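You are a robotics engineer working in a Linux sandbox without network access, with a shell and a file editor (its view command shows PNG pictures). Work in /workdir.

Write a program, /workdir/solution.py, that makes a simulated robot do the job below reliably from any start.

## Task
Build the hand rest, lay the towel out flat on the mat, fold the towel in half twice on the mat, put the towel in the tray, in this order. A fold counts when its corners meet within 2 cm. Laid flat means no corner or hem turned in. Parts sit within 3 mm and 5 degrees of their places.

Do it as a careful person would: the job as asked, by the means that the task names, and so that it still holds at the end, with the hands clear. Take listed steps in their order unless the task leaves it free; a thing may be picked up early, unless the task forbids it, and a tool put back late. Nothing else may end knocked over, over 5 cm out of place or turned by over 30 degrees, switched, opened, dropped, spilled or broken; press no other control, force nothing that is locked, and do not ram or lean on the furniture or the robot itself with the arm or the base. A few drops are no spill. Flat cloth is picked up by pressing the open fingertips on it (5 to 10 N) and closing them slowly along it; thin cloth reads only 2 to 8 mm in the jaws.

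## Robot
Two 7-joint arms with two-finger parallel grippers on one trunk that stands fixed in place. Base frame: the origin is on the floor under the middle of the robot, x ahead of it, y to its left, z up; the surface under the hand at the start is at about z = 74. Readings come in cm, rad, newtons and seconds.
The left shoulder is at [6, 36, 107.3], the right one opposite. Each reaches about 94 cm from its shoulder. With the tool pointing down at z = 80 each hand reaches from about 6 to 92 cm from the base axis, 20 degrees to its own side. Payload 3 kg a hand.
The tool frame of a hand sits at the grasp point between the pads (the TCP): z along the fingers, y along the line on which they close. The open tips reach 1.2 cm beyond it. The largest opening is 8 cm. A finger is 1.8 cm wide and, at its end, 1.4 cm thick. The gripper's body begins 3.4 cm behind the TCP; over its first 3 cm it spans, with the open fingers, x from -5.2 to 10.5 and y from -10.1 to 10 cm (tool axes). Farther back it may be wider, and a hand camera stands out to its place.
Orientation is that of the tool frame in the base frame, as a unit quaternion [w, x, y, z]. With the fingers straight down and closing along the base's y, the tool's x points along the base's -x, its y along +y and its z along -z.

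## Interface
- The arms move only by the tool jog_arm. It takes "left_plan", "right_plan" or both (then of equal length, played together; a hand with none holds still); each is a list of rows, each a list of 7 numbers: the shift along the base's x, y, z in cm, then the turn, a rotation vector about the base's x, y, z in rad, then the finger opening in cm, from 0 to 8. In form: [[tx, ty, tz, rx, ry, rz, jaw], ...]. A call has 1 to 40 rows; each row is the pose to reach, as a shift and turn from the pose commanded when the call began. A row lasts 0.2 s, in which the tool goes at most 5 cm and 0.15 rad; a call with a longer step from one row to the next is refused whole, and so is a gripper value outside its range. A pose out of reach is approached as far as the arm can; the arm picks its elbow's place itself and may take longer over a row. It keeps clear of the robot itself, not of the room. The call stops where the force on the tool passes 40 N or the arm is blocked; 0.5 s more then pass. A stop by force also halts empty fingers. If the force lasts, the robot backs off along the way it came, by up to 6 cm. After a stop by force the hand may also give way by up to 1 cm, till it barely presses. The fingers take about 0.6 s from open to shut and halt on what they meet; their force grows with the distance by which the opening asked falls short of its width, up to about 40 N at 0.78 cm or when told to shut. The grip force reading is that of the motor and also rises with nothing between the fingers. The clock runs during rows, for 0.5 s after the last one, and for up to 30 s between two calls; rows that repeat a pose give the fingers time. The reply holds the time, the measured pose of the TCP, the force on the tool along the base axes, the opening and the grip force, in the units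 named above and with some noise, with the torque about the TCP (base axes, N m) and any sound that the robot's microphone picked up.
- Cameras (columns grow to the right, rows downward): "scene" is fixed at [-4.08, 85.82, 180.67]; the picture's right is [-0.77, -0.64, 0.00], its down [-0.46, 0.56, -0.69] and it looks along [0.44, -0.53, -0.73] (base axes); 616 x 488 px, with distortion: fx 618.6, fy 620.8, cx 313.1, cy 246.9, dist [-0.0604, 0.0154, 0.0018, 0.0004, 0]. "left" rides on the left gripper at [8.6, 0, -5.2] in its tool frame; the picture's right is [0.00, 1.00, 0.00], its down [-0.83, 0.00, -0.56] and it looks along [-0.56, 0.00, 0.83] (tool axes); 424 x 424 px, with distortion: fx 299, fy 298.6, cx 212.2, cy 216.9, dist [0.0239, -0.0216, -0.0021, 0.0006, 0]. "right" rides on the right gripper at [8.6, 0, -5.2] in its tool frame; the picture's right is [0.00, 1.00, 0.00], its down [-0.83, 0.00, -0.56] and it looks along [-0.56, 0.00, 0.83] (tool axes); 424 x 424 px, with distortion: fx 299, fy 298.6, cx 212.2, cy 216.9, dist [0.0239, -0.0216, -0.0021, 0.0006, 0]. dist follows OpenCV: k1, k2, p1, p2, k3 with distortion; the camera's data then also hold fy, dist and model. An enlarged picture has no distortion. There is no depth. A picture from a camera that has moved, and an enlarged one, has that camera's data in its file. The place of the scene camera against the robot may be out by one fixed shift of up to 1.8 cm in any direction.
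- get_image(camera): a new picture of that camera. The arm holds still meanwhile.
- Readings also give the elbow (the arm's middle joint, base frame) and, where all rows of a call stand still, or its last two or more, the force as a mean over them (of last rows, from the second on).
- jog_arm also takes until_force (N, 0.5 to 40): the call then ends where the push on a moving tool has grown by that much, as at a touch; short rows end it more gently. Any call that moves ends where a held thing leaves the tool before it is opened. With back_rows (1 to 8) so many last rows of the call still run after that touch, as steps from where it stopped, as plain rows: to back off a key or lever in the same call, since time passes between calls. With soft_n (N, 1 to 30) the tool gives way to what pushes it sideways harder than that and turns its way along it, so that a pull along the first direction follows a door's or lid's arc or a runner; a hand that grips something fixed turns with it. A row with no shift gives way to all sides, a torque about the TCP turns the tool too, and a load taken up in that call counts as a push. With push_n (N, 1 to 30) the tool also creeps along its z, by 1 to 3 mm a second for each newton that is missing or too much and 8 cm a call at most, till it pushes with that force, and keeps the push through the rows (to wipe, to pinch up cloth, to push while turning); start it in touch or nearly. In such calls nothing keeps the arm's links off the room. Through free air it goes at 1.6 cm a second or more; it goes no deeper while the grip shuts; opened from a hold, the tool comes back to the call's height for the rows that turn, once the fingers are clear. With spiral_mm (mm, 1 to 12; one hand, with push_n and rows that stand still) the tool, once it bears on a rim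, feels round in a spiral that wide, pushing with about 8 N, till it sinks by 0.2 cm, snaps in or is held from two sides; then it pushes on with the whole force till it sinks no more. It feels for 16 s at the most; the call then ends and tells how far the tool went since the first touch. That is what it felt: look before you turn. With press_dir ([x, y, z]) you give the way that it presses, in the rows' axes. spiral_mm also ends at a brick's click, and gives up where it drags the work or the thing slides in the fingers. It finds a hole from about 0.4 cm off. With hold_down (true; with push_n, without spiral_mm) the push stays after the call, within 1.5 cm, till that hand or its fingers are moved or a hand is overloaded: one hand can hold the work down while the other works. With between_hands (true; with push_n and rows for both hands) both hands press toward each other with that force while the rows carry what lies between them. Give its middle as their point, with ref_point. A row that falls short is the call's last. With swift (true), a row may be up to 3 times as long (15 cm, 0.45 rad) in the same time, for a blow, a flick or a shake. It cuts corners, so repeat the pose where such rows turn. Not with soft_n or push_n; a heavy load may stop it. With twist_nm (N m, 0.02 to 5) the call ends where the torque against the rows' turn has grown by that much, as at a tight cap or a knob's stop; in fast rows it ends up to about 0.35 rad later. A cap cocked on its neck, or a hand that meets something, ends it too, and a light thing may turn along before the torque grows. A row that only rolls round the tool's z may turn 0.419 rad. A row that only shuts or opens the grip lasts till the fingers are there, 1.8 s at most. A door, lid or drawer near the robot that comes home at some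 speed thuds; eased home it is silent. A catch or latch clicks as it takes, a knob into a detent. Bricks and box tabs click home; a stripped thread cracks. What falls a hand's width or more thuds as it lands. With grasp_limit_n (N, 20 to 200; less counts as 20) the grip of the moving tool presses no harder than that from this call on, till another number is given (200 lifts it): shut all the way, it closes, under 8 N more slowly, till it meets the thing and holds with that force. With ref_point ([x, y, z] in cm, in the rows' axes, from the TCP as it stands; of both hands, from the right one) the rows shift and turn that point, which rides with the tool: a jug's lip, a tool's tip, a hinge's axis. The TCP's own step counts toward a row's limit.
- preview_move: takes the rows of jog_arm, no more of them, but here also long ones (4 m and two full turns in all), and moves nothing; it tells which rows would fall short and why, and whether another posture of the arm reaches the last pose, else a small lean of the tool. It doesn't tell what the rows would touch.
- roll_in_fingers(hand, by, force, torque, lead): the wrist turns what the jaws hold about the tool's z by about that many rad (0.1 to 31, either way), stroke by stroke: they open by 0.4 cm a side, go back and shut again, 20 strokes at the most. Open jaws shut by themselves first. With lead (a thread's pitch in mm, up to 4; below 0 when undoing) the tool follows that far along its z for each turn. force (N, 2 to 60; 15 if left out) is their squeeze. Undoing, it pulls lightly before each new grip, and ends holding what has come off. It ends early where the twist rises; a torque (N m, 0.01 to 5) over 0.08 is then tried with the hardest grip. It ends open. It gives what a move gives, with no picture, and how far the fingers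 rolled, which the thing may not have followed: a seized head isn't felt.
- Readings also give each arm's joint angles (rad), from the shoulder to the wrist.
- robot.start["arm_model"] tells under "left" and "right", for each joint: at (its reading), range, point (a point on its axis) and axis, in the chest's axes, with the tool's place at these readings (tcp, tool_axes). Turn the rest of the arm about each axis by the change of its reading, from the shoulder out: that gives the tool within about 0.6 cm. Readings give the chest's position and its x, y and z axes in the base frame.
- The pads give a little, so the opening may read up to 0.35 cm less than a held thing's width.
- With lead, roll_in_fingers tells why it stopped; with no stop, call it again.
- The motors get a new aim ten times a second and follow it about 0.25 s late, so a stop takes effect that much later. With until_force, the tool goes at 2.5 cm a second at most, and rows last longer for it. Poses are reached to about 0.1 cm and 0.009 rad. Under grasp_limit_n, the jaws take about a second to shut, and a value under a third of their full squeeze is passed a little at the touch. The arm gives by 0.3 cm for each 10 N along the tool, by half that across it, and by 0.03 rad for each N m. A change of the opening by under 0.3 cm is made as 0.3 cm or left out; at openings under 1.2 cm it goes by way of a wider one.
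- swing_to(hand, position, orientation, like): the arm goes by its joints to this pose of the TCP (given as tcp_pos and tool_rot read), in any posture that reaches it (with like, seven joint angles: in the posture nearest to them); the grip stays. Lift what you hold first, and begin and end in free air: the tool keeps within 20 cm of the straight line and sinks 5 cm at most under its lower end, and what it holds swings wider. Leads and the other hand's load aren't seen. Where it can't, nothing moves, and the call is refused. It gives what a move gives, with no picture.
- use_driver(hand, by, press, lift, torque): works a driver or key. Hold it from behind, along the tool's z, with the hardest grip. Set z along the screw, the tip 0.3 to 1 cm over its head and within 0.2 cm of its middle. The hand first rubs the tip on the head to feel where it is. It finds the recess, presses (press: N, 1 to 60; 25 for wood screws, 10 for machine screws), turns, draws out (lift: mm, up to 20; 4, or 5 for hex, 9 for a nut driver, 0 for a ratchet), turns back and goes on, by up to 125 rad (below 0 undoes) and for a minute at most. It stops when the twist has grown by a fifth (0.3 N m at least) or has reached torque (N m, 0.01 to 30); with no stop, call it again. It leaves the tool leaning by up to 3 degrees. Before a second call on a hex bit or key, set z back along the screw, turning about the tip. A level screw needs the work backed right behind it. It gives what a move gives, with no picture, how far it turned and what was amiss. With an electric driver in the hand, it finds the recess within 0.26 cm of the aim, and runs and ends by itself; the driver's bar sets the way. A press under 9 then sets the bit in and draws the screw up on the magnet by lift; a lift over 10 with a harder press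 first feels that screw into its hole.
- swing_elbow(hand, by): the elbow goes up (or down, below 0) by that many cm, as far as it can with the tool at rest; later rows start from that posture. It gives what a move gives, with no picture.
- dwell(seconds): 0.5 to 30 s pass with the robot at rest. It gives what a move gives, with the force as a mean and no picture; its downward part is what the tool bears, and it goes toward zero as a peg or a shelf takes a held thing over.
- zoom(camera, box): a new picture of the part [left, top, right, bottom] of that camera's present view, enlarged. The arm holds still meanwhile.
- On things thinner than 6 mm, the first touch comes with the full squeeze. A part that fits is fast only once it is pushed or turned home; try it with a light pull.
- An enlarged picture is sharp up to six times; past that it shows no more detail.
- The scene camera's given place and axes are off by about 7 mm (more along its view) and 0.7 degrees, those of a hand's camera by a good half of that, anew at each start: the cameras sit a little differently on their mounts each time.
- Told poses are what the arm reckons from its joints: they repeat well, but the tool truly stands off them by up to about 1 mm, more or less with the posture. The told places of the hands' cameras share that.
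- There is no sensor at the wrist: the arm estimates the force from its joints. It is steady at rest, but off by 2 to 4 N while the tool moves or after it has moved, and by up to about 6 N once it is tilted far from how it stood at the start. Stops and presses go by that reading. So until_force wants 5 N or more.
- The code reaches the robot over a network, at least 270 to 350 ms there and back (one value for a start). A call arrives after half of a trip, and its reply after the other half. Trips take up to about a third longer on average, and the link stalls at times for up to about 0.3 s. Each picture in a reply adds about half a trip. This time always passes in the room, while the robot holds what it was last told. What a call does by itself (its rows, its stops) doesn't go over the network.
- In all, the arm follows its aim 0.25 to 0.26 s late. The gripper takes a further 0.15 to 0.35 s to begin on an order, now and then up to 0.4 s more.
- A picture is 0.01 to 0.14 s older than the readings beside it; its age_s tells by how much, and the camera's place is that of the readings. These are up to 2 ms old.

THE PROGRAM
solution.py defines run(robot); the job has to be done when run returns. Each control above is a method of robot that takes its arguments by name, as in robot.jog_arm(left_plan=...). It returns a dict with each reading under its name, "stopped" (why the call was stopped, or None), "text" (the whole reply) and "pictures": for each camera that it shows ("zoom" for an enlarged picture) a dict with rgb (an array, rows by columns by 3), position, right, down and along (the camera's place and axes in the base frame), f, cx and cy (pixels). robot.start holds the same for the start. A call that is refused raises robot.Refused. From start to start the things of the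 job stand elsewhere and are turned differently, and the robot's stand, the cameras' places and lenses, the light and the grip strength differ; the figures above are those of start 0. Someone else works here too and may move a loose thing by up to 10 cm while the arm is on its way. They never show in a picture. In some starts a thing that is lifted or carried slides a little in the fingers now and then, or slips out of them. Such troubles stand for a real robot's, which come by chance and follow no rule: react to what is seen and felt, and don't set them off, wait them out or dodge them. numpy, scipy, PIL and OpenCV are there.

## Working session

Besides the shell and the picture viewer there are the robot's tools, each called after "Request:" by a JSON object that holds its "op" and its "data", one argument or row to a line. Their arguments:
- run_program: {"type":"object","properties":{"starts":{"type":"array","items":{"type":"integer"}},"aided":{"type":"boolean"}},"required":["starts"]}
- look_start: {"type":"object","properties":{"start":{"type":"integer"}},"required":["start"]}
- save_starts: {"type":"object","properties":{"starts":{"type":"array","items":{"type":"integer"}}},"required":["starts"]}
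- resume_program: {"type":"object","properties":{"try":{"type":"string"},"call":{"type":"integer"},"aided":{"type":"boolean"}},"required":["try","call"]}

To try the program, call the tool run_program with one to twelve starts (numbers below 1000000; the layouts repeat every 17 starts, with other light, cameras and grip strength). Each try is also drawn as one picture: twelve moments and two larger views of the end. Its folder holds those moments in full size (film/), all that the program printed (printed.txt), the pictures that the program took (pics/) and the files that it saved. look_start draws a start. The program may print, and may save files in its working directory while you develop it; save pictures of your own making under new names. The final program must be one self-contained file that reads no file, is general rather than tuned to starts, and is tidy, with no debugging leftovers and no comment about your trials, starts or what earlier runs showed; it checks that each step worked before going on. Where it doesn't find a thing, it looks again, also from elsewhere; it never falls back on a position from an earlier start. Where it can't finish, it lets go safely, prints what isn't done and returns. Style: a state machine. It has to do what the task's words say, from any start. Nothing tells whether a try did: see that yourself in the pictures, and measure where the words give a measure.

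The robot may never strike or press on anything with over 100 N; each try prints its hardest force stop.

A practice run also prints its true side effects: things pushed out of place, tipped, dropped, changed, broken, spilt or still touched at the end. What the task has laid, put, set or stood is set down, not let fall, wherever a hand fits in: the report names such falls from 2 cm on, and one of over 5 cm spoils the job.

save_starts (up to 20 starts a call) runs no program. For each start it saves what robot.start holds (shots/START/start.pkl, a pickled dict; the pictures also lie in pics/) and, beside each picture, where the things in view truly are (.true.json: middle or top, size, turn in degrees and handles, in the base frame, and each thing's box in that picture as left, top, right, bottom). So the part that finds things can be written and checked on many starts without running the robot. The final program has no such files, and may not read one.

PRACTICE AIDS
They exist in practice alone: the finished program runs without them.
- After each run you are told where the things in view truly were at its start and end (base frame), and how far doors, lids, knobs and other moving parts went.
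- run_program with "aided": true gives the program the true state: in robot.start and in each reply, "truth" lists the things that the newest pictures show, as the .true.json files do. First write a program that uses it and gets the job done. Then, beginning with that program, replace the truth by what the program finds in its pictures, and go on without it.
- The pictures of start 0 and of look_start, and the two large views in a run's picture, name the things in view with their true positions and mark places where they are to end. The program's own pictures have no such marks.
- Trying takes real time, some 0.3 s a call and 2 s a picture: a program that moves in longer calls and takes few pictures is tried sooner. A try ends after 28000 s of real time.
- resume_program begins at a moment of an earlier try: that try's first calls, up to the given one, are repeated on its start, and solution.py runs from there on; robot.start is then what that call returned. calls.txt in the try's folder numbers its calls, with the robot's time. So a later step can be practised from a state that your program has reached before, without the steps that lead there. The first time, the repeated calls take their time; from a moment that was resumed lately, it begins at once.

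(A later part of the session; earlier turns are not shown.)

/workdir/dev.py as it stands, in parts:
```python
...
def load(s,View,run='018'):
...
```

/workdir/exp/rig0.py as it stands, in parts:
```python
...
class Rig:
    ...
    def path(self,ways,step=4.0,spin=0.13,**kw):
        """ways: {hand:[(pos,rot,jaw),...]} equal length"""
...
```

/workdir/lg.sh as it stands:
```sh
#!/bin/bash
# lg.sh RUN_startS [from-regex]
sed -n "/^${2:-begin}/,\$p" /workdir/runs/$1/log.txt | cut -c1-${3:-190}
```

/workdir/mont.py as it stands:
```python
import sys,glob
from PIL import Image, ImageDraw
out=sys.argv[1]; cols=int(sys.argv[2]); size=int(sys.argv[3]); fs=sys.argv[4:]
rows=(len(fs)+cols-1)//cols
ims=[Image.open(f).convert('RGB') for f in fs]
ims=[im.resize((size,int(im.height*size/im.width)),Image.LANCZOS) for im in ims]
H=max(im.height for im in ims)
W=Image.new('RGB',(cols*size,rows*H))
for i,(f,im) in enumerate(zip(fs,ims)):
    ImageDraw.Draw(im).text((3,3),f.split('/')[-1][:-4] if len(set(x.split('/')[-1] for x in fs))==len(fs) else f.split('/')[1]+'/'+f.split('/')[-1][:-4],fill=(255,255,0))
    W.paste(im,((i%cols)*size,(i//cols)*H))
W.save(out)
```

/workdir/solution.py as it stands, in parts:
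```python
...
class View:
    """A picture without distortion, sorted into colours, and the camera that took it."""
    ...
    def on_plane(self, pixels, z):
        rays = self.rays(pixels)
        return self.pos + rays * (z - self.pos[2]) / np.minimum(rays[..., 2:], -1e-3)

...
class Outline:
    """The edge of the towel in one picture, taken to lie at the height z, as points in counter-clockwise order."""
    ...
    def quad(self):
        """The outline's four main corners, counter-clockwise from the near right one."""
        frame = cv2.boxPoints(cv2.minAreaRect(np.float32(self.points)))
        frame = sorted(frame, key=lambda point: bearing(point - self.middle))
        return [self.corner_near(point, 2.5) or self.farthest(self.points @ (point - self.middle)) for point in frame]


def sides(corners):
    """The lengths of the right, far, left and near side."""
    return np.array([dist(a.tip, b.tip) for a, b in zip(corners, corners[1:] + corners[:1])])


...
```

View /workdir/tmp/a.png

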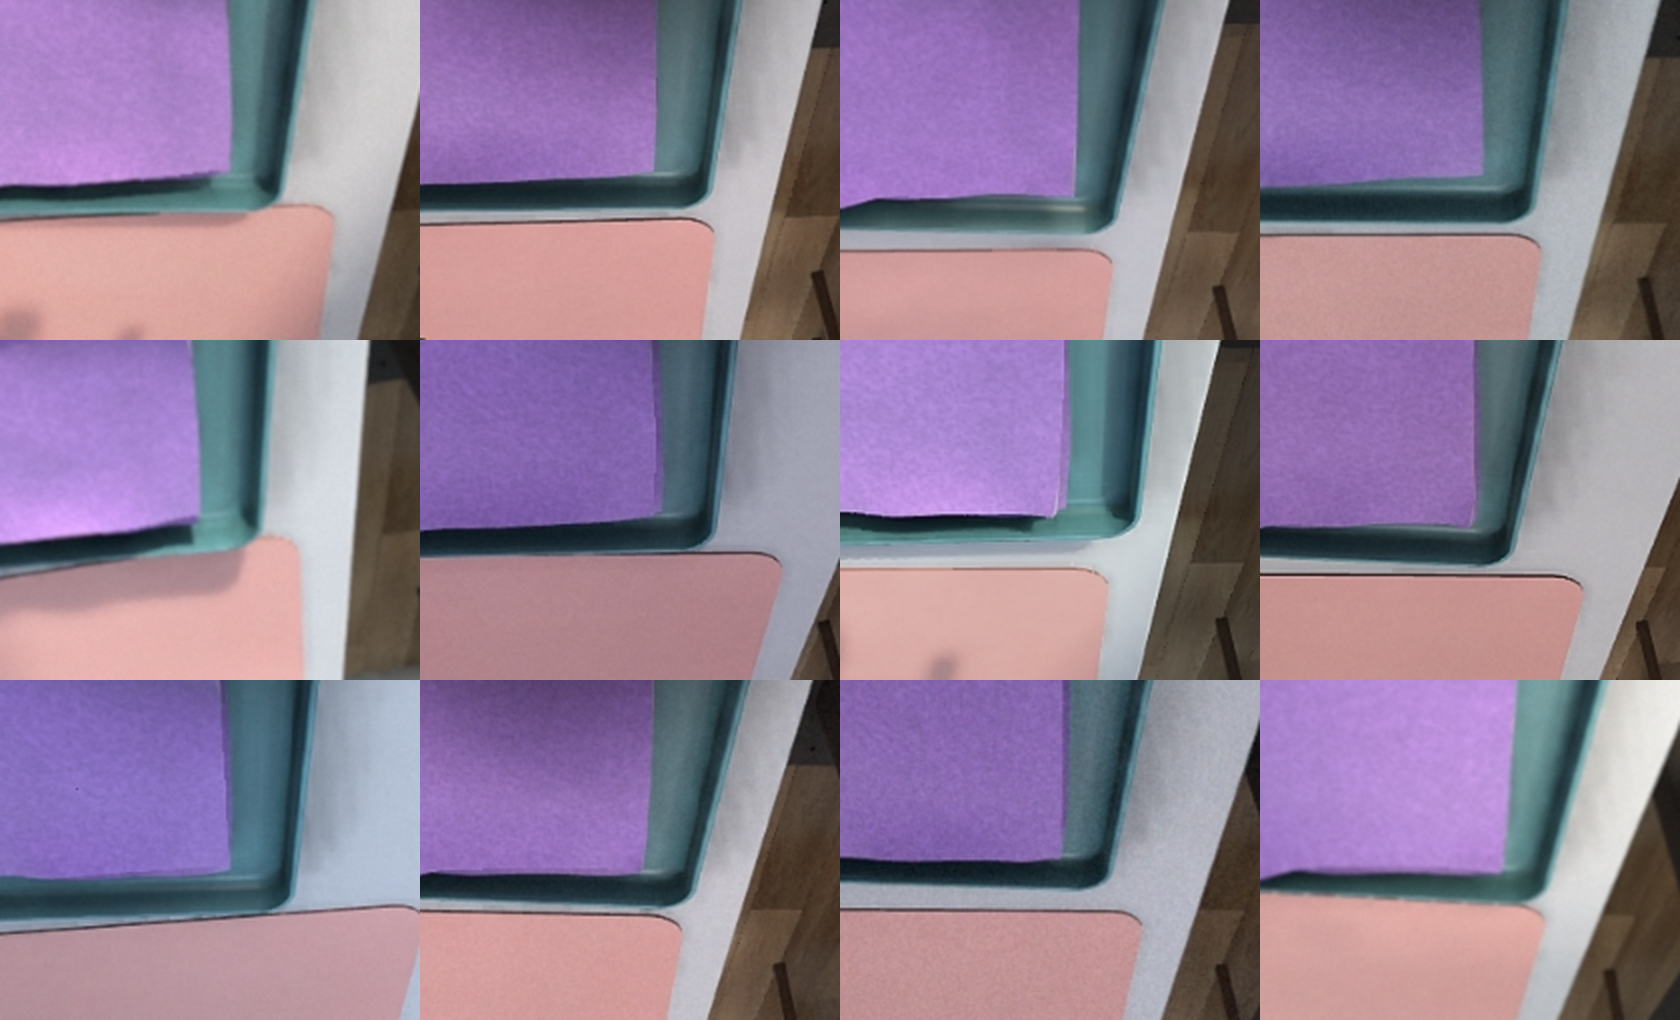

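```bash
cd /workdir && for r in 046 047 048; do echo == $r; cat runs/${r}_start22/printed.txt; sed -n '/^def run/,$p' runs/${r}_start22/solution.py; done; cat > tmp/flatm.py <<'E'
import sys,glob,re,json,numpy as np,cv2
sys.path.insert(0,'/workdir')
import importlib.util
spec=importlib.util.spec_from_file_location('S','/workdir/final_v1.py'); S=importlib.util.module_from_spec(spec); sys.modules['S']=S; spec.loader.exec_module(S)
from PIL import Image
tiles=[]
for d in sorted(glob.glob(f'runs/{sys.argv[1]}_start*')):
    ps=sorted(glob.glob(d+'/pics/*_right.png'),key=lambda p:int(p.split('/')[-1].split('_')[0]))
    flat=half=None
    for p in ps[::-1]:
        j=json.load(open(p[:-3]+'json')); 
        if j['position'][2]<112 or j['along'][2]>-0.9: continue
        j['rgb']=np.array(Image.open(p).convert('RGB'))
        try: v=S.View(j); o=S.Outline(v,v.on_plane([212,216],74.6),40)
        except Exception as e: continue
        if half is None and 400<o.area<520: half=p
        if o.area>800: flat=p; break
    print(d,flat.split('/')[-1],'area %.0f'%o.area,np.round(S.sides(o.quad()),1),half.split('/')[-1])
    tiles+=[Image.open(q).crop((50,40,374,364)).resize((260,260),Image.LANCZOS) for q in (flat,half)]
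M=Image.new('RGB',(260*6,260*((len(tiles)+5)//6)))
for k,i in enumerate(tiles): M.paste(i,(260*(k%6),260*(k//6)))
M.save('tmp/a.png')
E
python3 tmp/flatm.py 049
```

```text
== 046
start (0.3 0.6 0.6) (-0.2 0.6 1.2) (0.2 -0.8 2.7) z0 74.5 max3 2.8
diag (0.34, 40.9) (0.7 -0.2 0.6) (0.2 -0.2 1.2) (0.9 -1.6 1.8) z0 74.5 max3 2.6
diag hold (0.49, 21.4) (0.7 -0.2 0.6) (0.6 -1.0 1.3) (1.8 -2.5 1.8) z0 74.6 max3 3.6
def run(robot):
    bench,rig,D,f=setup(robot,(53.5,7.4),(49.7,-24.4,-0.07)); L=Lab(D,f); L.near()
    w=L.crimp(L.C[3],unit(vec(1,-1)),Pinch(3.4,0.3,0.0,6,0.6,0.1),lift=0.5); L.show(f'diag {w}'); L.near()
    w=L.crimp(L.C[3],unit(vec(1,-1)),Pinch(3.4,0.3,0.0,6,0.6,0.1),hold=10,lift=0.5); L.show(f'diag hold {w}'); L.near()
== 047
start (0.3 0.6 0.6) (-0.2 0.6 1.2) (0.2 -0.8 2.7) z0 74.5 max3 2.8
diag (1.06, 0.0) (0.4 0.3 0.6) (0.0 0.3 1.2) (0.6 -1.1 2.9) z0 74.5 max3 3.2
nudged (0.4 0.7 0.5) (-0.2 1.1 1.1) (0.0 0.1 3.0) z0 74.5 max3 3.0
def run(robot):
    bench,rig,D,f=setup(robot,(53.5,7.4),(49.7,-24.4,-0.07)); L=Lab(D,f)
    w=L.crimp(L.C[3],unit(vec(1,-1)),Pinch(3.0,0.4,0.0,5,0.6,0.1),shut=1.2); L.show(f'diag {w}'); L.near()
    f.nudge(L.C[3,:2]+vec(3,-3.5),L.C[0,:2]+vec(0,0.15)-L.C[3,:2]); rig.rise('right',CRUISE); rig.go('right',jaw=8.0); L.show('nudged'); L.near()
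== 048
start (0.3 0.6 0.6) (-0.2 0.6 1.2) (0.2 -0.8 2.7) z0 74.5 max3 2.8
diag (0.3, 19.8) (0.5 0.3 0.6) (0.1 0.2 1.1) (0.9 -1.3 2.8) z0 74.6 max3 3.2
nudged (0.1 0.7 0.5) (-0.5 1.2 1.1) (-0.2 -0.1 3.2) z0 74.5 max3 3.2
def run(robot):
    bench,rig,D,f=setup(robot,(53.5,7.4),(49.7,-24.4,-0.07)); L=Lab(D,f)
    w=L.crimp(L.C[3],unit(vec(1,-1)),Pinch(3.0,0.4,0.0,5,0.6,0.1),shut=0.0); L.show(f'diag {w}'); L.near()
    f.nudge(L.C[3,:2]+vec(3,-3.5),L.C[0,:2]+vec(0,0.15)-L.C[3,:2]); rig.rise('right',CRUISE); rig.go('right',jaw=8.0); L.show('nudged'); L.near()
runs/049_start100 351_right.png area 858 [28.8 29.2 28.9 28.7] 380_right.png
runs/049_start101 406_right.png area 851 [28.9 29.  28.9 28.4] 437_right.png
runs/049_start102 353_right.png area 857 [29.1 29.1 28.9 28.3] 387_right.png
runs/049_start103 457_right.png area 871 [29.6 28.5 29.3 29.4] 493_right.png
runs/049_start104 665_right.png area 870 [28.8 28.8 29.  28.7] 695_right.png
runs/049_start105 275_right.png area 872 [29.2 29.8 29.3 28.5] 305_right.png
runs/049_start106 903_right.png area 901 [29.1 29.2 29.4 29.8] 938_right.png
runs/049_start107 325_right.png area 895 [29.7 29.3 29.6 29.3] 365_right.png
runs/049_start108 334_right.png area 908 [29.8 29.5 29.7 29.8] 376_right.png
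runs/049_start109 306_right.png area 908 [29.8 29.2 29.5 29.8] 350_right.png
runs/049_start110 582_right.png area 849 [28.9 28.8 29.  28.5] 617_right.png
runs/049_start111 329_right.png area 879 [29.2 29.4 29.  28.7] 365_right.png
```

View /workdir/tmp/a.png

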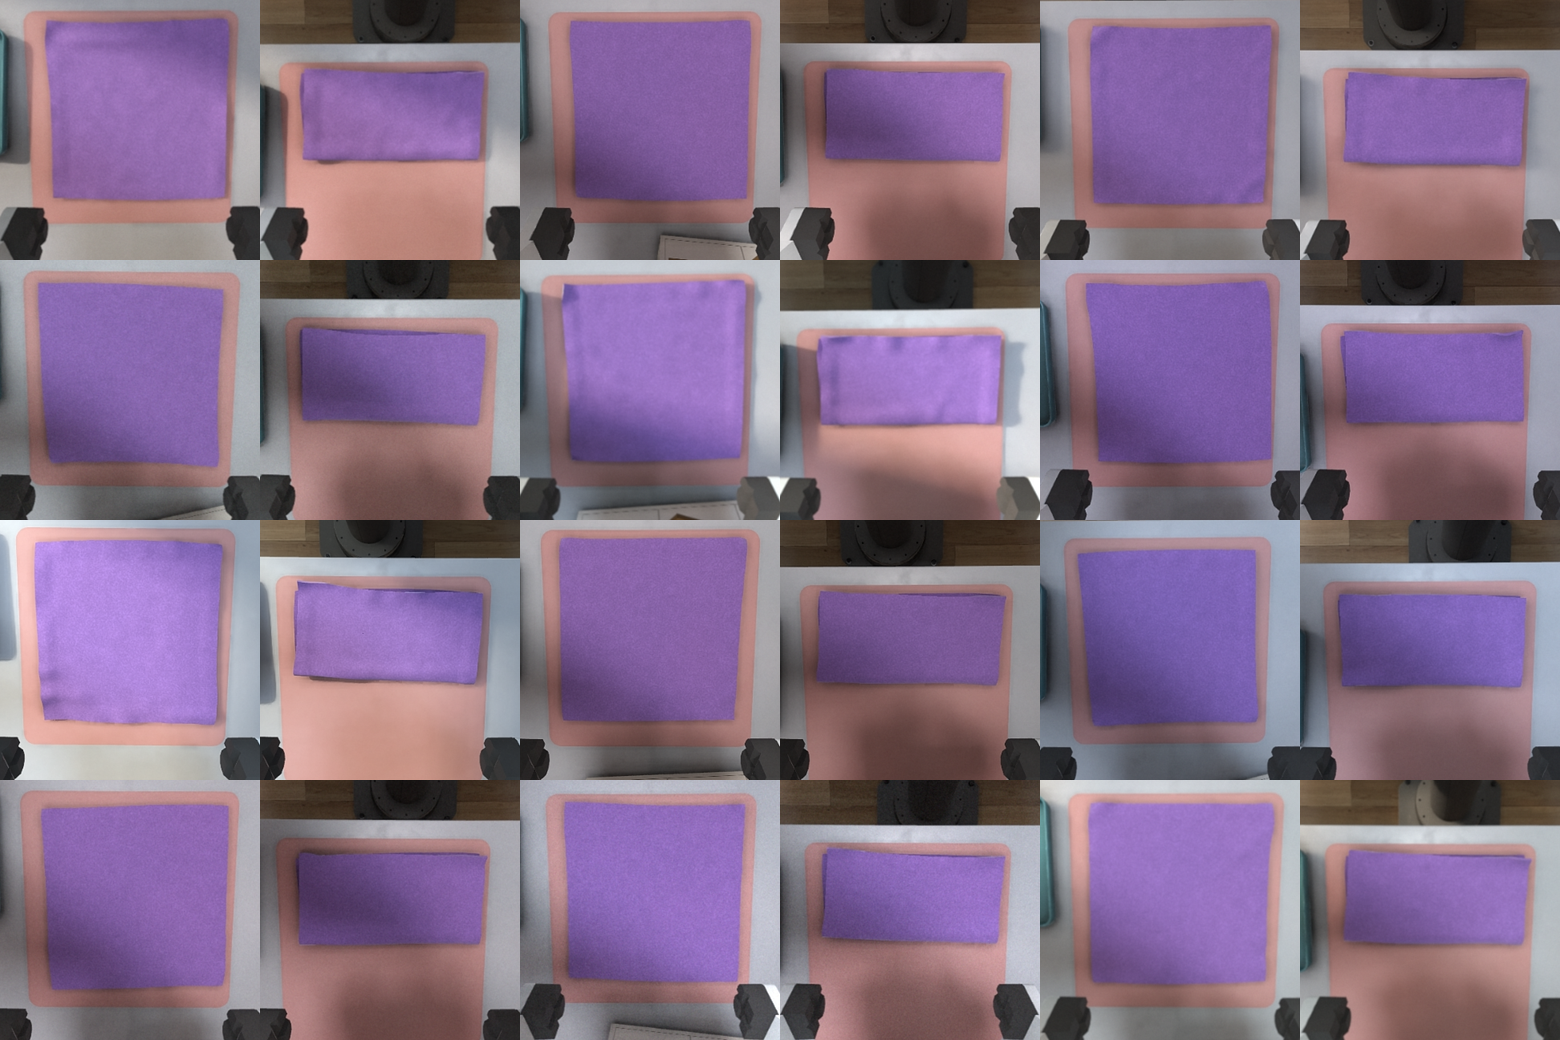

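```bash
cd /workdir && cat tmp/hz.py; ./lg.sh 045_start22 "own|stack|piled|^[a-z_]+ [0-9]" 200 | tail -32
```

```text
import json,sys,glob,numpy as np
for r in sorted(glob.glob(f'/workdir/runs/{sys.argv[1]}_start*')):
    S=json.load(open(r+'/shots.json')); ids=None; out=[]; last=None
    for s in S:
        t=[t for t in s['truth'] or [] if t['name']=='towel']
        if not t: continue
        t=t[0]; o=np.array(t['own_corners'])
        if s['state']=='look_over' and t['lies_open']>0.9:
            rr=o[:,:2]-o[:,:2].mean(0); ids=[int(np.argmax(rr@w)) for w in ((-1,1),(1,1),(1,-1),(-1,-1))]
        if s['state'].startswith('check') and ids:
            z=' '.join('%.1f'%(v-74.5) for v in o[ids][:,2])
            if z!=last: out.append(f"{s['n']}{s['state'][6]}[{z}]")
            last=z
    print(r.split('_start')[1],' '.join(out))
```

```bash
cd /workdir && python3 tmp/hz.py 045; python3 tmp/hz.py 044 | cut -c1-330; tail -30 runs/045_start22/log.txt | cut -c1-220; f=$(ls runs/046_start22/pics/*zoom*.png | sort -V); python3 mont.py tmp/a.png 3 520 $f
```

```text
17 360o[0.0 1.2 1.5 0.0] 373o[0.0 1.3 1.5 0.0] 385t[0.0 0.7 1.3 2.4] 395t[0.0 0.7 1.3 2.5] 479s[0.2 0.8 1.2 2.7] 494s[0.2 0.8 1.2 2.6] 557o[0.0 1.4 0.6 0.5] 575t[0.0 0.6 1.6 2.1] 646s[0.2 0.9 1.6 2.2] 661s[0.2 0.8 1.6 2.2]
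18 452o[0.0 1.5 1.0 0.0] 465o[0.0 1.5 0.9 0.0] 477t[0.0 0.7 1.3 2.2] 487t[0.0 0.7 1.2 2.2] 580s[0.2 0.8 1.4 2.3] 595s[0.2 0.8 1.3 2.2] 662o[0.3 1.5 1.0 0.3] 675o[0.3 1.5 0.9 0.3] 687t[0.1 0.6 1.2 1.9] 697t[0.1 0.7 1.2 1.9] 764s[0.5 0.9 1.5 2.1] 779s[0.5 0.9 1.4 2.1]
19 465o[0.0 1.9 1.2 0.0] 490t[0.0 1.0 1.5 2.6] 500t[0.0 1.1 1.6 2.7] 507t[0.0 1.0 1.6 2.7] 587s[0.2 1.0 1.5 2.7] 667o[0.0 0.5 0.5 0.5] 677o[0.0 0.4 0.5 0.5] 687o[0.0 0.4 0.6 0.4] 700t[0.0 0.4 1.3 1.9] 710t[0.0 0.4 1.2 1.8] 769s[0.2 0.7 1.4 1.9] 784s[0.2 0.6 1.3 1.8]
20 562o[0.0 1.6 1.2 0.0] 575o[0.0 1.6 1.3 0.0] 589t[0.0 0.7 1.4 2.6] 667s[0.2 0.9 1.6 2.8] 680s[0.2 0.8 1.5 2.8] 755o[0.0 0.7 1.4 0.4] 768o[0.0 0.7 1.2 0.5] 780t[0.0 0.6 1.0 1.6] 790t[0.0 0.5 1.0 1.6] 874s[0.2 0.9 1.4 1.9] 887s[0.2 0.8 1.4 1.9]
21 332o[0.0 1.6 1.1 0.0] 350t[0.0 0.9 1.6 2.2] 446s[0.2 0.9 1.6 2.2] 618o[0.1 1.4 1.0 0.0] 638t[0.1 0.8 1.4 2.4] 648t[0.1 0.7 1.3 2.4] 711s[0.3 1.0 1.6 2.5]
22 412o[0.1 1.6 1.1 0.0] 430t[0.0 0.6 1.2 2.7] 517s[0.3 0.9 1.5 2.9] 533s[0.2 0.8 1.4 2.8] 605o[0.0 0.5 1.0 0.2] 630t[0.0 0.5 1.1 1.6] 640t[0.0 0.4 1.0 1.6] 708s[0.2 0.7 1.2 1.8] 724s[0.2 0.6 1.2 1.8]
27 335o[0.0 1.9 1.2 0.0] 360t[0.0 0.5 1.0 2.2] 449s[0.2 0.8 1.3 2.2] 642o[0.0 0.7 1.9 0.0] 652o[0.0 0.7 2.0 0.0] 674t[0.0 0.5 0.9 2.5] 745s[0.2 0.8 1.1 2.9] 761s[0.2 0.8 1.2 2.6]
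28 373o[0.0 1.9 0.6 0.0] 393o[0.0 1.9 0.8 0.0] 405t[0.0 1.0 1.7 2.4] 415t[0.0 1.0 1.6 2.7] 482s[0.2 1.1 1.7 2.6] 497s[0.2 1.0 1.6 2.5] 593o[0.0 1.5 0.7 0.1] 611t[0.0 0.8 1.4 1.8] 621t[0.0 0.7 1.3 1.8] 704s[0.2 1.0 1.6 2.0] 720s[0.2 0.9 1.5 2.0]
29 314o[0.0 0.7 1.2 0.4] 332t[0.0 0.5 1.1 1.7] 420s[0.2 0.8 1.4 1.9] 571o[0.0 0.8 1.7 0.0] 589t[0.0 0.5 0.9 2.1] 599t[0.0 0.5 0.9 2.2] 693s[0.2 0.8 1.2 2.2]
31 355o[0.0 1.6 1.5 0.0] 375o[0.0 1.6 1.4 0.0] 389t[0.0 0.7 1.1 2.6] 399t[0.0 0.6 1.0 2.7] 466s[0.2 0.7 1.0 2.6] 479s[0.2 0.7 1.0 2.5] 549o[0.0 1.6 1.3 0.0] 562o[0.0 1.6 1.2 0.0] 574t[0.0 0.7 1.3 2.2] 584t[0.0 0.6 1.2 2.2] 658s[0.2 0.8 1.3 2.4]
32 293o[0.0 1.8 1.6 0.0] 311t[0.0 0.6 0.9 2.2] 321t[0.0 0.6 0.9 2.1] 399s[0.2 0.7 1.2 2.4] 415s[0.2 0.7 1.2 2.3] 500o[0.0 1.4 1.2 0.1] 510o[0.0 1.3 1.1 0.1] 525t[0.0 0.7 1.3 1.8] 535t[0.0 0.5 1.1 1.8] 651o[0.0 0.9 1.4 0.0] 664o[0.0 1.0 1.5 0.0] 676t[0.0 0.6 1.0 2.0] 686t[0.0 0.6 1.0 2.1] 762s[0.2 0.7 1.1 2.1] 778s[0.2 0.7 1.1 2.0]
33 352o[0.0 0.9 1.5 0.0] 370t[0.0 0.5 1.0 2.3] 380t[0.0 0.5 1.0 2.2] 466s[0.2 0.8 1.3 2.3] 481s[0.2 0.7 1.2 2.3] 642o[0.0 1.5 1.6 0.0] 660t[0.0 0.7 1.1 2.2] 726s[0.2 0.8 1.3 2.3] 739s[0.2 0.8 1.3 2.2]
0 303o[0.0 0.8 1.0 0.0] 316o[0.0 0.8 0.9 0.0] 328t[0.0 0.6 1.2 1.8] 338t[0.0 0.6 1.2 2.2] 354s[0.2 0.8 1.3 2.1]
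1 395o[0.0 1.4 1.0 0.0] 427t[0.0 1.1 1.3 2.3] 437t[0.0 1.1 1.4 2.7] 453s[0.2 1.1 1.4 2.7]
13 321o[0.1 0.7 1.6 0.1] 339t[0.0 0.6 1.1 1.7] 349t[0.0 0.6 1.1 1.8] 363s[0.2 0.8 1.4 1.9] 436o[0.0 0.5 1.7 0.0] 449o[0.0 0.6 1.6 0.0] 461t[0.0 0.5 1.0 2.2] 471t[0.0 0.5 1.0 2.4] 485s[0.2 0.7 1.1 2.5]
14 318o[0.1 1.5 1.7 0.0] 331o[0.1 1.5 1.6 0.0] 343t[0.0 1.4 1.1 4.0] 353t[0.0 1.3 1.1 3.8] 367s[0.4 1.5 1.3 4.3]
2 468o[0.1 0.6 1.1 0.0] 486t[0.0 0.6 1.1 2.0] 496t[0.1 0.6 1.1 1.9] 512s[0.3 0.8 1.3 2.0]
3 318o[0.0 1.6 1.9 0.0] 337t[0.0 0.5 1.0 2.5] 347t[0.0 0.4 1.0 2.6] 363s[0.2 0.8 1.3 2.8]
4 441o[0.0 0.9 1.5 0.0] 451o[0.0 0.8 1.5 0.0] 467t[0.0 0.6 0.7 2.1] 477t[0.0 0.6 0.6 2.3] 491s[0.2 0.7 1.1 2.3]
5 320o[0.0 1.5 0.8 0.0] 346t[0.0 0.5 1.2 2.6] 356t[0.0 0.4 1.1 2.6] 377s[0.2 0.7 1.4 2.8] 450o[0.3 1.6 0.9 0.3] 470t[0.2 1.0 1.4 1.7] 480t[0.1 0.8 1.3 1.8] 555o[0.0 0.5 1.4 0.0] 581t[0.0 0.5 0.9 2.1] 591t[0.0 0.4 0.9 2.2] 607s[0.2 0.8 1.1 2.1] 702o[0.3 0.8 1.6 0.0] 720t[0.1 0.6 1.0 2.2] 730t[0.1 0.6 1.1 2.3]
6 383o[0.2 0.7 1.4 0.5] 410t[0.0 0.5 1.0 1.8] 420t[0.0 0.5 1.0 1.7] 436s[0.2 0.7 1.2 1.9]
7 423o[0.2 1.9 0.7 0.0] 448t[0.1 1.1 1.6 2.5] 458t[0.1 1.0 1.5 2.7] 474s[0.4 1.3 1.8 2.7]
8 299o[0.0 1.9 1.1 0.0] 317t[0.0 0.7 1.3 2.1] 343s[0.2 0.9 1.5 2.3]
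9 328o[0.1 1.6 1.3 0.0] 353t[0.1 0.6 1.3 2.7] 363t[0.1 0.6 1.2 2.8] 377s[0.3 0.8 1.4 3.0]
  662 pinched  [45.45  7.46 77.37] ('right', 1.25, 16.7) 
  667 outline area 231 open 0.26 len  sides [14.34 14.14 14.5  15.65] (d1.1 e13.6) (d1.2 e14.6) (d1.3 e19.8) (d2.6 e0.3)
TRIAL D (1.25, 16.7) d (-0.2 1.5) (-0.3 1.5) (-0.5 1.6) from (0.5 -0.5) (-0.2 0.2) (-0.2 0.7) dz 0.0
  669 outline area 229 open 0.26 len  sides [14.14 14.27 14.64 15.28] (d1.1 e13.5) (d1.2 e14.7) (d1.5 e19.7) (d2.7 e0.3)
  677 outline area 224 open 0.25 len  sides [14.53 14.09 15.01 14.53] (d0.9 e14.5) (d1.1 e0.1) (d1.2 e14.3) (d1.5 e20.2)
  682 pinched  [45.57  5.21 77.4 ] ('right', 1.37, 19.3) 
  687 outline area 228 open 0.25 len  sides [14.67 13.94 15.   14.91] (d1.2 e14.4) (d1.3 e0.1) (d1.4 e14.4) (d1.6 e20.0)
TRIAL B (1.37, 19.3) d (-0.1 -0.1) (-0.2 -0.2) (-0.1 0.1) from (0.7 -0.1) (0.2 0.0) (0.1 0.5) dz 0.0
  689 outline area 227 open 0.25 len  sides [14.51 13.99 15.06 14.81] (d0.8 e14.5) (d1.3 e14.3) (d1.3 e0.2) (d1.5 e20.0)
  691 outline area 227 open 0.25 len  sides [14.51 13.97 15.13 14.78] (d1.0 e14.5) (d1.2 e0.1) (d1.2 e14.3) (d1.6 e19.9)
  693 found tray [ 49.75 -24.58  74.    -0.07]  err [ 0.05 -0.08  0.  ] -89.8 tilt 0
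  695 outline area 228 open 0.25 len  sides [14.52 13.97 15.17 14.79] (d0.7 e14.6) (d0.9 e14.4) (d1.2 e0.1) (d1.6 e20.0)
   STOP 698 stopped in row 12 (right hand): the force on the tool passed its limit at 40 N (the readings are from after th
  701 pinched  [45.54 -0.79 77.26] ('right', 1.44, 16.5) 
check_stowed 703 1684.0 q3 -0.026 -1.091
  708 found tray [ 49.75 -24.49  74.    -0.07]  err [ 0.05 -0.09  0.  ] -89.8 tilt 0
  710 outline area 231 open 0.26 len  sides [15.01 13.93 15.15 15.11] (d0.9 e14.7) (d1.0 e14.7) (d1.1 e0.3) (d1.3 e20.4)
      own [[43.2, -19.4, 74.7], [43.3, -19.6, 76.3], [43.4, -18.8, 75.7], [43.7, -19.1, 75.2]]
  710 tray  [-0.12  2.6 ] 10.2 
  713 stack stowed l 0 (0.5 -0.3) (0.2 -0.6) (0.1 0.2) max 0.8 seen 0.8 way (0.0 0.0) err (0.1 0.1)
  715 piled 2.5 true 1.9
TRIAL stowF (1.44, 16.5) d (-0.1 -0.2) (0.1 -0.4) (0.1 -0.4) from (0.6 -0.2) (0.0 -0.2) (-0.0 0.6) dz 0.0
  724 outline area 232 open 0.26 len  sides [15.13 13.98 14.99 15.09] (d0.8 e14.7) (d1.1 e0.2) (d1.1 e14.4) (d1.4 e20.3)
      own [[43.2, -19.4, 74.7], [43.2, -19.6, 76.3], [43.4, -18.8, 75.7], [43.7, -19.1, 75.1]]
PAT [0.5 1.  1.6] [0.4 1.  1.6] (-0.0 -0.0) (-0.0 -0.0) (-0.1 0.0)
END None 724 1721 be lo li tr re lt tp lo lo li tr re li re lo li tr re li tr re lt tp lo lo tp lo lo fo co ft ct st cs un li tr re lt tp lo lo fo co ft ct st cs
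survey 725 1725.0 q3 -0.026 -0.037
  735 found cushion [62.61 45.41 82.32  0.34 -0.01]  err [0.01 0.01 0.12] 0.2 tilt 0
  735 found frame [62.57 45.34 74.06  0.33 -0.01]  err [0.07 0.04 0.06] -0.1 tilt 0
END None 735 1744 
```

View /workdir/tmp/a.png

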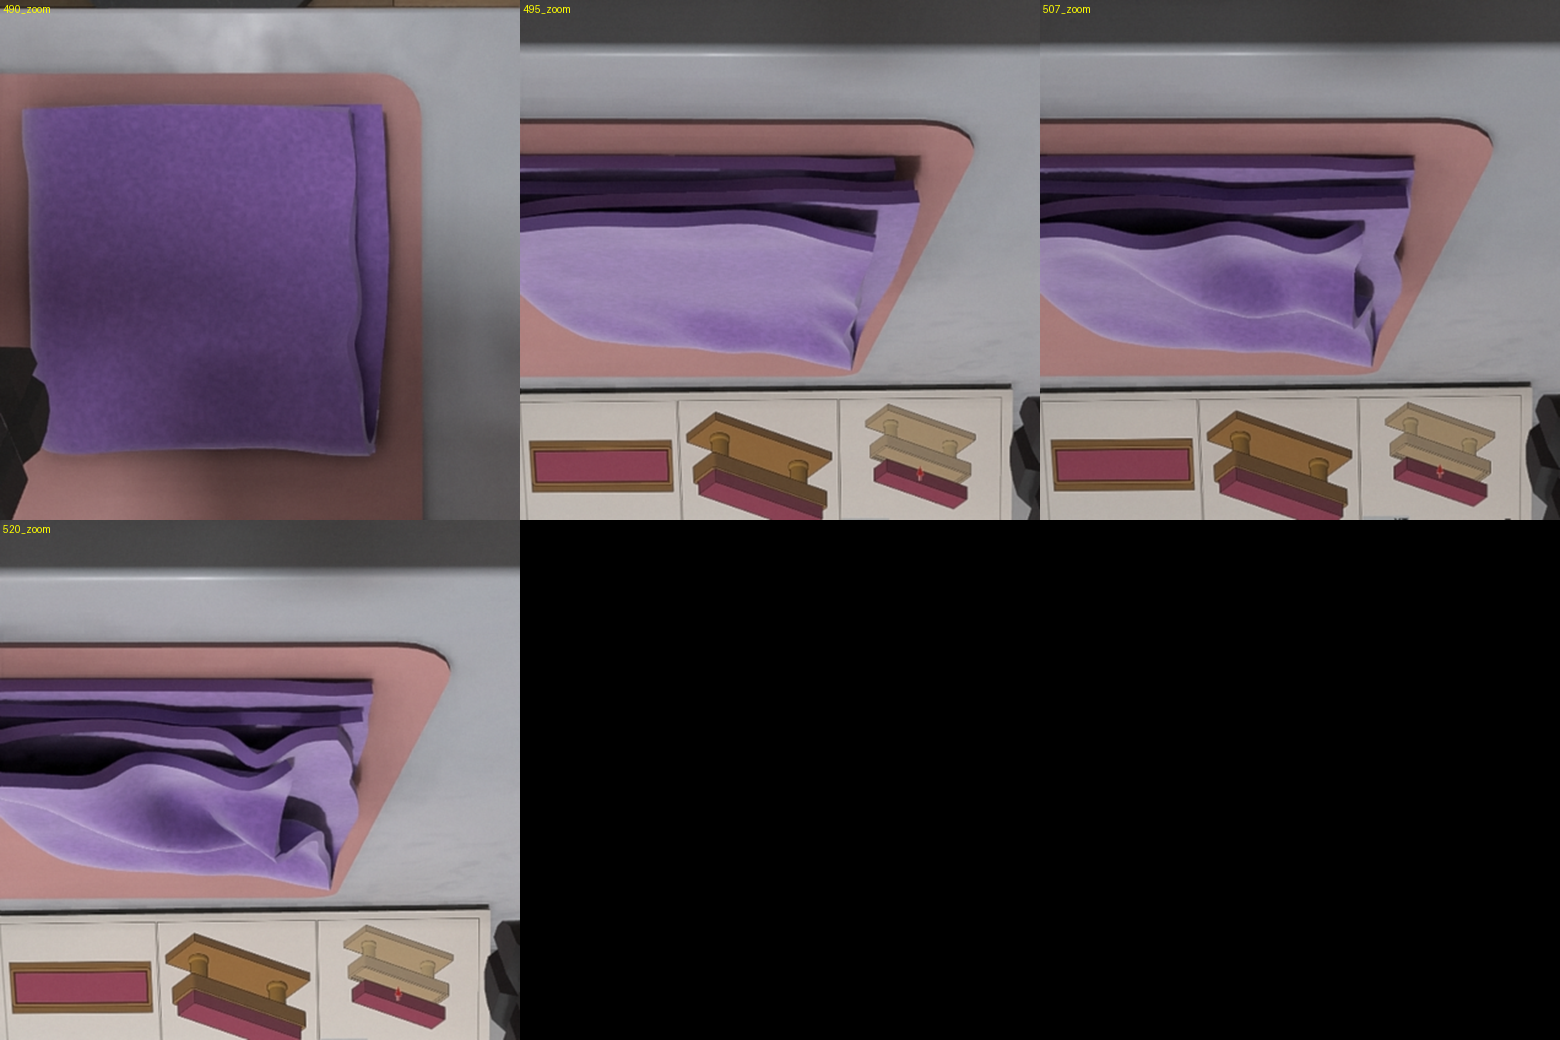

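```bash
cd /workdir && head -5 runs/049_start103/calls.txt | cut -c1-250; grep -n -i -E "stop|limit|left the" runs/049_start103/calls.txt | grep -v "as much as" | cut -c1-220 | head -20; ls runs/049_start103/film
```

```text
1 0.3 s get_image
2 0.8 s get_image
3 1.3 s get_image
4 4.4 s jog_arm
5 6.6 s jog_arm
00_0s.png
01_35s.png
02_79s.png
03_128s.png
04_182s.png
05_274s.png
06_383s.png
07_538s.png
08_749s.png
09_887s.png
10_1041s.png
11_1175s.png
```

View /workdir/runs/049_start103/film.png

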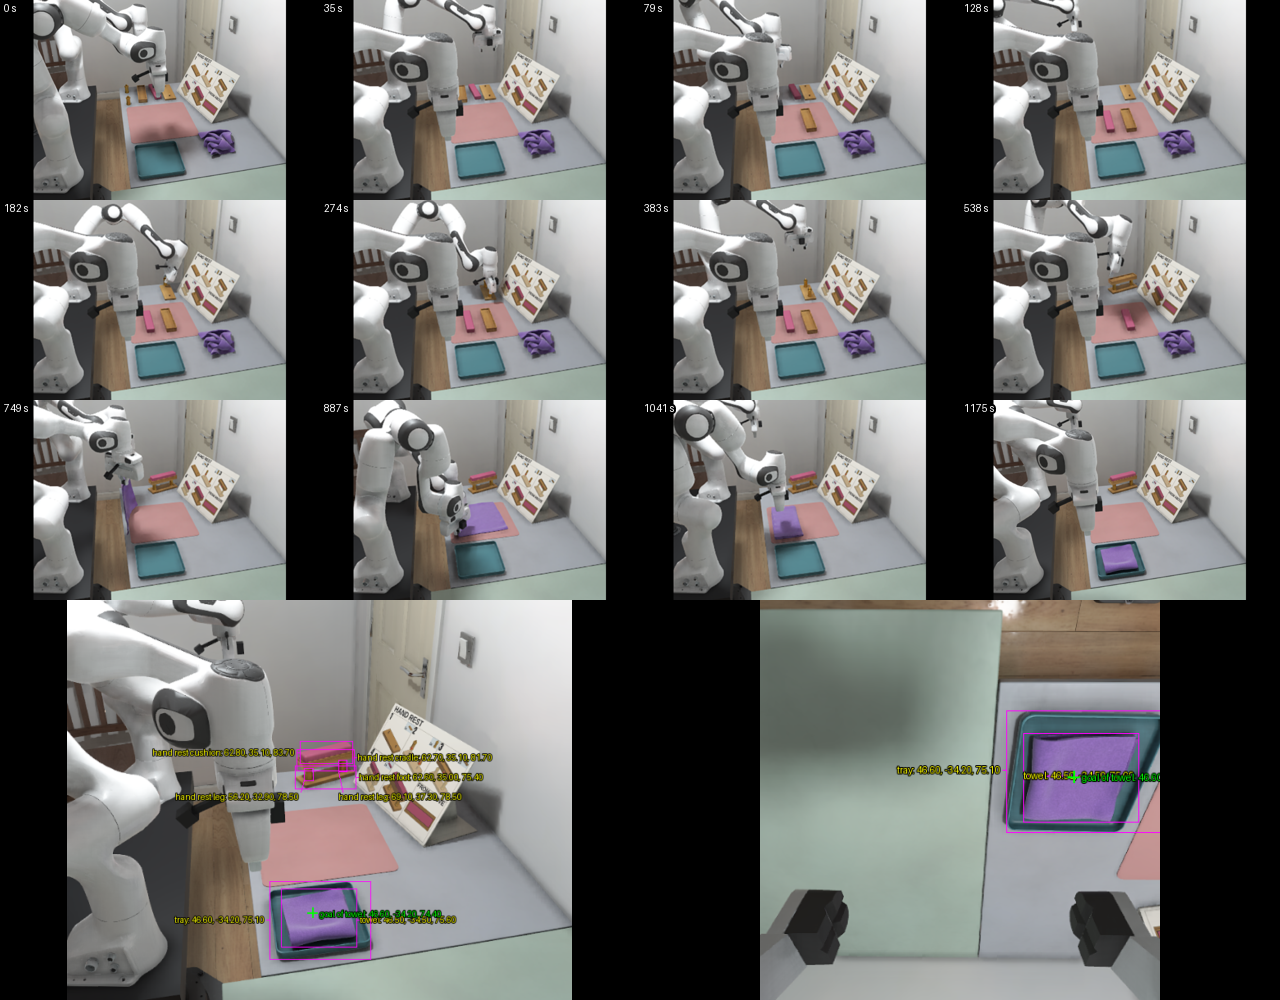

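```bash
cd /workdir && awk '{printf "%s:%s:%s ", $1, int($2), substr($4,1,2)}' runs/049_start103/calls.txt | cut -c1-3600; echo; ls runs/049_start103/pics/*.png | sed 's/.*\///; s/.png//' | sort -n | head -110 | tr '\n' ' '
```

```text
1:0:ge 2:0:ge 3:1:ge 4:4:jo 5:6:jo 6:7:ge 7:9:jo 8:10:ge 9:12:jo 10:12:ge 11:17:jo 12:17:ge 13:19:jo 14:20:ge 15:24:jo 16:24:ge 17:27:jo 18:28:ge 19:30:jo 20:30:ge 21:34:jo 22:35:ge 23:37:jo 24:38:ge 25:45:jo 26:45:zo 27:50:jo 28:51:jo 29:52:jo 30:53:jo 31:54:ge 32:57:jo 33:59:jo 34:66:jo 35:67:jo 36:69:jo 37:70:jo 38:72:jo 39:76:jo 40:76:ge 41:79:jo 42:79:ge 43:82:jo 44:82:ge 45:86:jo 46:86:ge 47:88:jo 48:89:ge 49:95:jo 50:95:zo 51:99:jo 52:101:jo 53:102:jo 54:103:jo 55:103:ge 56:106:jo 57:108:jo 58:110:jo 59:112:jo 60:118:jo 61:119:jo 62:121:jo 63:122:jo 64:124:jo 65:128:jo 66:129:sw 67:133:jo 68:133:ge 69:136:jo 70:136:ge 71:139:jo 72:139:ge 73:143:jo 74:143:ge 75:146:jo 76:146:ge 77:153:jo 78:153:zo 79:156:jo 80:157:zo 81:161:jo 82:162:zo 83:165:jo 84:166:jo 85:167:jo 86:168:jo 87:169:ge 88:171:jo 89:173:jo 90:178:jo 91:179:jo 92:181:jo 93:200:jo 94:202:jo 95:203:jo 96:205:jo 97:208:jo 98:208:ge 99:211:jo 100:211:ge 101:214:jo 102:214:ge 103:218:jo 104:218:ge 105:220:jo 106:221:ge 107:226:jo 108:227:zo 109:230:jo 110:230:zo 111:233:jo 112:234:zo 113:237:jo 114:238:jo 115:239:jo 116:240:jo 117:240:ge 118:243:jo 119:245:jo 120:251:jo 121:252:jo 122:253:jo 123:254:jo 124:255:jo 125:274:jo 126:276:jo 127:278:jo 128:279:jo 129:281:jo 130:282:ge 131:285:jo 132:285:ge 133:287:jo 134:288:ge 135:292:jo 136:292:ge 137:294:jo 138:295:ge 139:301:jo 140:301:zo 141:306:jo 142:306:zo 143:308:jo 144:310:jo 145:311:jo 146:311:ge 147:314:jo 148:316:jo 149:323:jo 150:324:jo 151:326:jo 152:343:jo 153:344:jo 154:351:jo 155:353:jo 156:354:jo 157:356:jo 158:358:jo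 159:361:jo 160:368:sw 161:369:sw 162:372:jo 163:372:ge 164:375:jo 165:376:ge 166:378:jo 167:378:ge 168:382:jo 169:383:ge 170:385:jo 171:385:ge 172:392:jo 173:392:zo 174:396:jo 175:397:zo 176:400:jo 177:402:jo 178:403:jo 179:403:ge 180:406:jo 181:408:jo 182:415:jo 183:416:jo 184:417:jo 185:418:jo 186:420:jo 187:425:jo 188:427:jo 189:429:jo 190:431:jo 191:436:jo 192:441:sw 193:445:jo 194:445:ge 195:448:jo 196:448:ge 197:451:jo 198:451:ge 199:455:jo 200:455:ge 201:457:jo 202:458:ge 203:463:jo 204:463:zo 205:468:jo 206:468:zo 207:471:jo 208:472:jo 209:473:jo 210:474:jo 211:474:ge 212:478:jo 213:479:jo 214:488:jo 215:489:jo 216:490:jo 217:508:jo 218:509:jo 219:517:jo 220:518:jo 221:520:jo 222:521:jo 223:523:jo 224:527:jo 225:533:sw 226:534:sw 227:538:jo 228:538:ge 229:541:jo 230:541:ge 231:545:jo 232:545:ge 233:549:jo 234:549:ge 235:552:jo 236:552:ge 237:557:jo 238:557:zo 239:562:jo 240:562:zo 241:565:jo 242:567:jo 243:568:jo 244:569:ge 245:572:jo 246:574:jo 247:581:jo 248:583:jo 249:585:jo 250:586:jo 251:588:jo 252:590:jo 253:595:jo 254:601:sw 255:605:jo 256:605:ge 257:608:jo 258:608:ge 259:611:jo 260:611:ge 261:615:jo 262:615:ge 263:617:jo 264:618:ge 265:622:jo 266:624:sw 267:628:jo 268:628:ge 269:632:jo 270:632:ge 271:634:jo 272:634:ge 273:639:jo 274:639:ge 275:642:jo 276:642:ge 277:647:jo 278:647:ge 279:649:jo 280:650:ge 281:651:jo 282:651:ge 283:654:jo 284:655:ge 285:657:jo 286:660:jo 287:663:jo 288:664:jo 289:666:jo 290:675:jo 291:683:jo 292:686:jo 293:687:ge 294:689:jo 295:689:ge 296:691:jo 297:695:jo 298:698:jo 299:699:jo 300:701:jo 301:702:jo 302:704:jo 303:707:jo 304:711:jo 305:715:jo 306:719:jo 307:721:jo 308:726:jo 309:727:ge 310:730:jo 311:731:ge 312:733:jo 313:735:jo 314:739:jo 315:740:jo 316:741:jo 317:746:jo 318:748:jo 319:755:jo 320:759:jo 321:760:jo 322:763:jo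 323:765:jo 324:767:jo 325:768:ge 326:772:jo 327:776:jo 328:776:ge 329:779:jo 330:782:jo 331:785:jo 332:786:jo 333:788:jo 334:792:jo 335:792:ge 336:795:jo 337:799:jo 338:802:jo 339:803:jo 340:804:jo 341:806:jo 342:807:jo 343:

000_left 000_right 000_scene 001_left 002_right 003_scene 007_left 009_left 012_left 014_left 017_left 019_left 022_left 024_left 027_left 029_left 032_zoom 038_left 050_left 053_left 055_left 058_left 060_left 063_zoom 069_left 085_left 088_left 090_left 092_left 095_left 098_zoom 100_zoom 103_zoom 108_left 122_left 125_left 127_left 129_left 131_left 134_zoom 136_zoom 138_zoom 144_left 159_left 161_left 163_left 166_left 168_left 170_zoom 172_zoom 177_left 197_left 199_left 201_left 204_left 206_left 208_zoom 210_zoom 215_left 231_left 234_left 236_left 238_left 240_left 242_zoom 244_zoom 250_left 269_left 271_left 273_left 275_left 277_left 279_zoom 281_zoom 286_left 299_left 301_left 303_left 305_left 307_left 311_right 313_right 316_right 318_right 320_right 322_right 324_right 326_right 328_right 338_left 340_left 355_right 357_right 372_right 375_left 383_right 399_right 403_left 412_right 430_right 433_left 442_right 457_right 477_right 480_zoom 483_zoom 491_zoom 493_right 503_right 506_zoom 
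```

```bash
cd /workdir && cat > exp/r0.py <<'E'
def run(robot):
    np.set_printoptions(precision=2,suppress=True)
    print(robot.start['text'][:900])
    for cam in ('left','scene'):
        r=robot.get_image(camera=cam)
        for t in r['truth']: print(cam,t['name'],t.get('centre'),t.get('yaw'),t.get('tilt'),t.get('foot_top_z'))
E
./mk.sh exp/harness.py exp/r0.py; cat exp/t_rest.py; grep -n "self.note" src/d_rest.py src/b_rig.py | cut -c1-200
```

```text
def run(robot):
    bench=Bench(robot); rig=bench.rig; D=Dev(rig); b=Builder(bench); b.note=D.note
    bench.spot_mat(); bench.calibrate('left'); D.log('mat',bench.mat,rig.mount['left'])
    state=b.survey; steps=0
    while state and b.setbacks<5 and steps<36:
        steps+=1; D.state=getattr(state,'func',state).__name__
        D.log(D.state,D.n,rig.read['time_s'])
        try:
            state=state()
            if DROP and D.state=='survey' and state and state.func==b.set_leg and not hasattr(b,'dropped'):
                b.dropped=1; b.take(LEG,state.args[0])
                rng=np.random.default_rng(int(abs(rig.pos('left')[0])*100))
                where=[b.foot[:2],bench.on_mat(-5,24)[:2]][rng.integers(2)]
                rig.travel(left=[(vec(rig.pos('left')[:2],86),),(vec(where,86),tool_rot(rng.uniform(-2,.5),0.5)),(vec(where,81.5),)])
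                rig.grip('left',8); rig.rise('left',96); b.held=None; state=b.survey
        except Setback as e:
            D.log('SETBACK',D.n,e); print('SETBACK',D.n,e); state=b.recover
    print('end',state,rig.read['time_s'],round(time.time()-D.t0))
src/d_rest.py:126:            self.note("found", kind, pose, "")
src/d_rest.py:146:        for k, p in self.parts[3:]: self.note("found", k, p, "")
src/d_rest.py:186:        self.note("measure", kind, found, support)
src/d_rest.py:214:        self.note("grip", kind, np.zeros(3), self.rig.width(self.hand))
src/d_rest.py:228:        self.note("again", kind, again, support)
src/d_rest.py:296:        self.note("touch", None, rig.pose(hand) - goal, touched)
src/d_rest.py:299:            self.note("spiral", None, rig.pose(hand) - goal, rig.read["stopped"])
```

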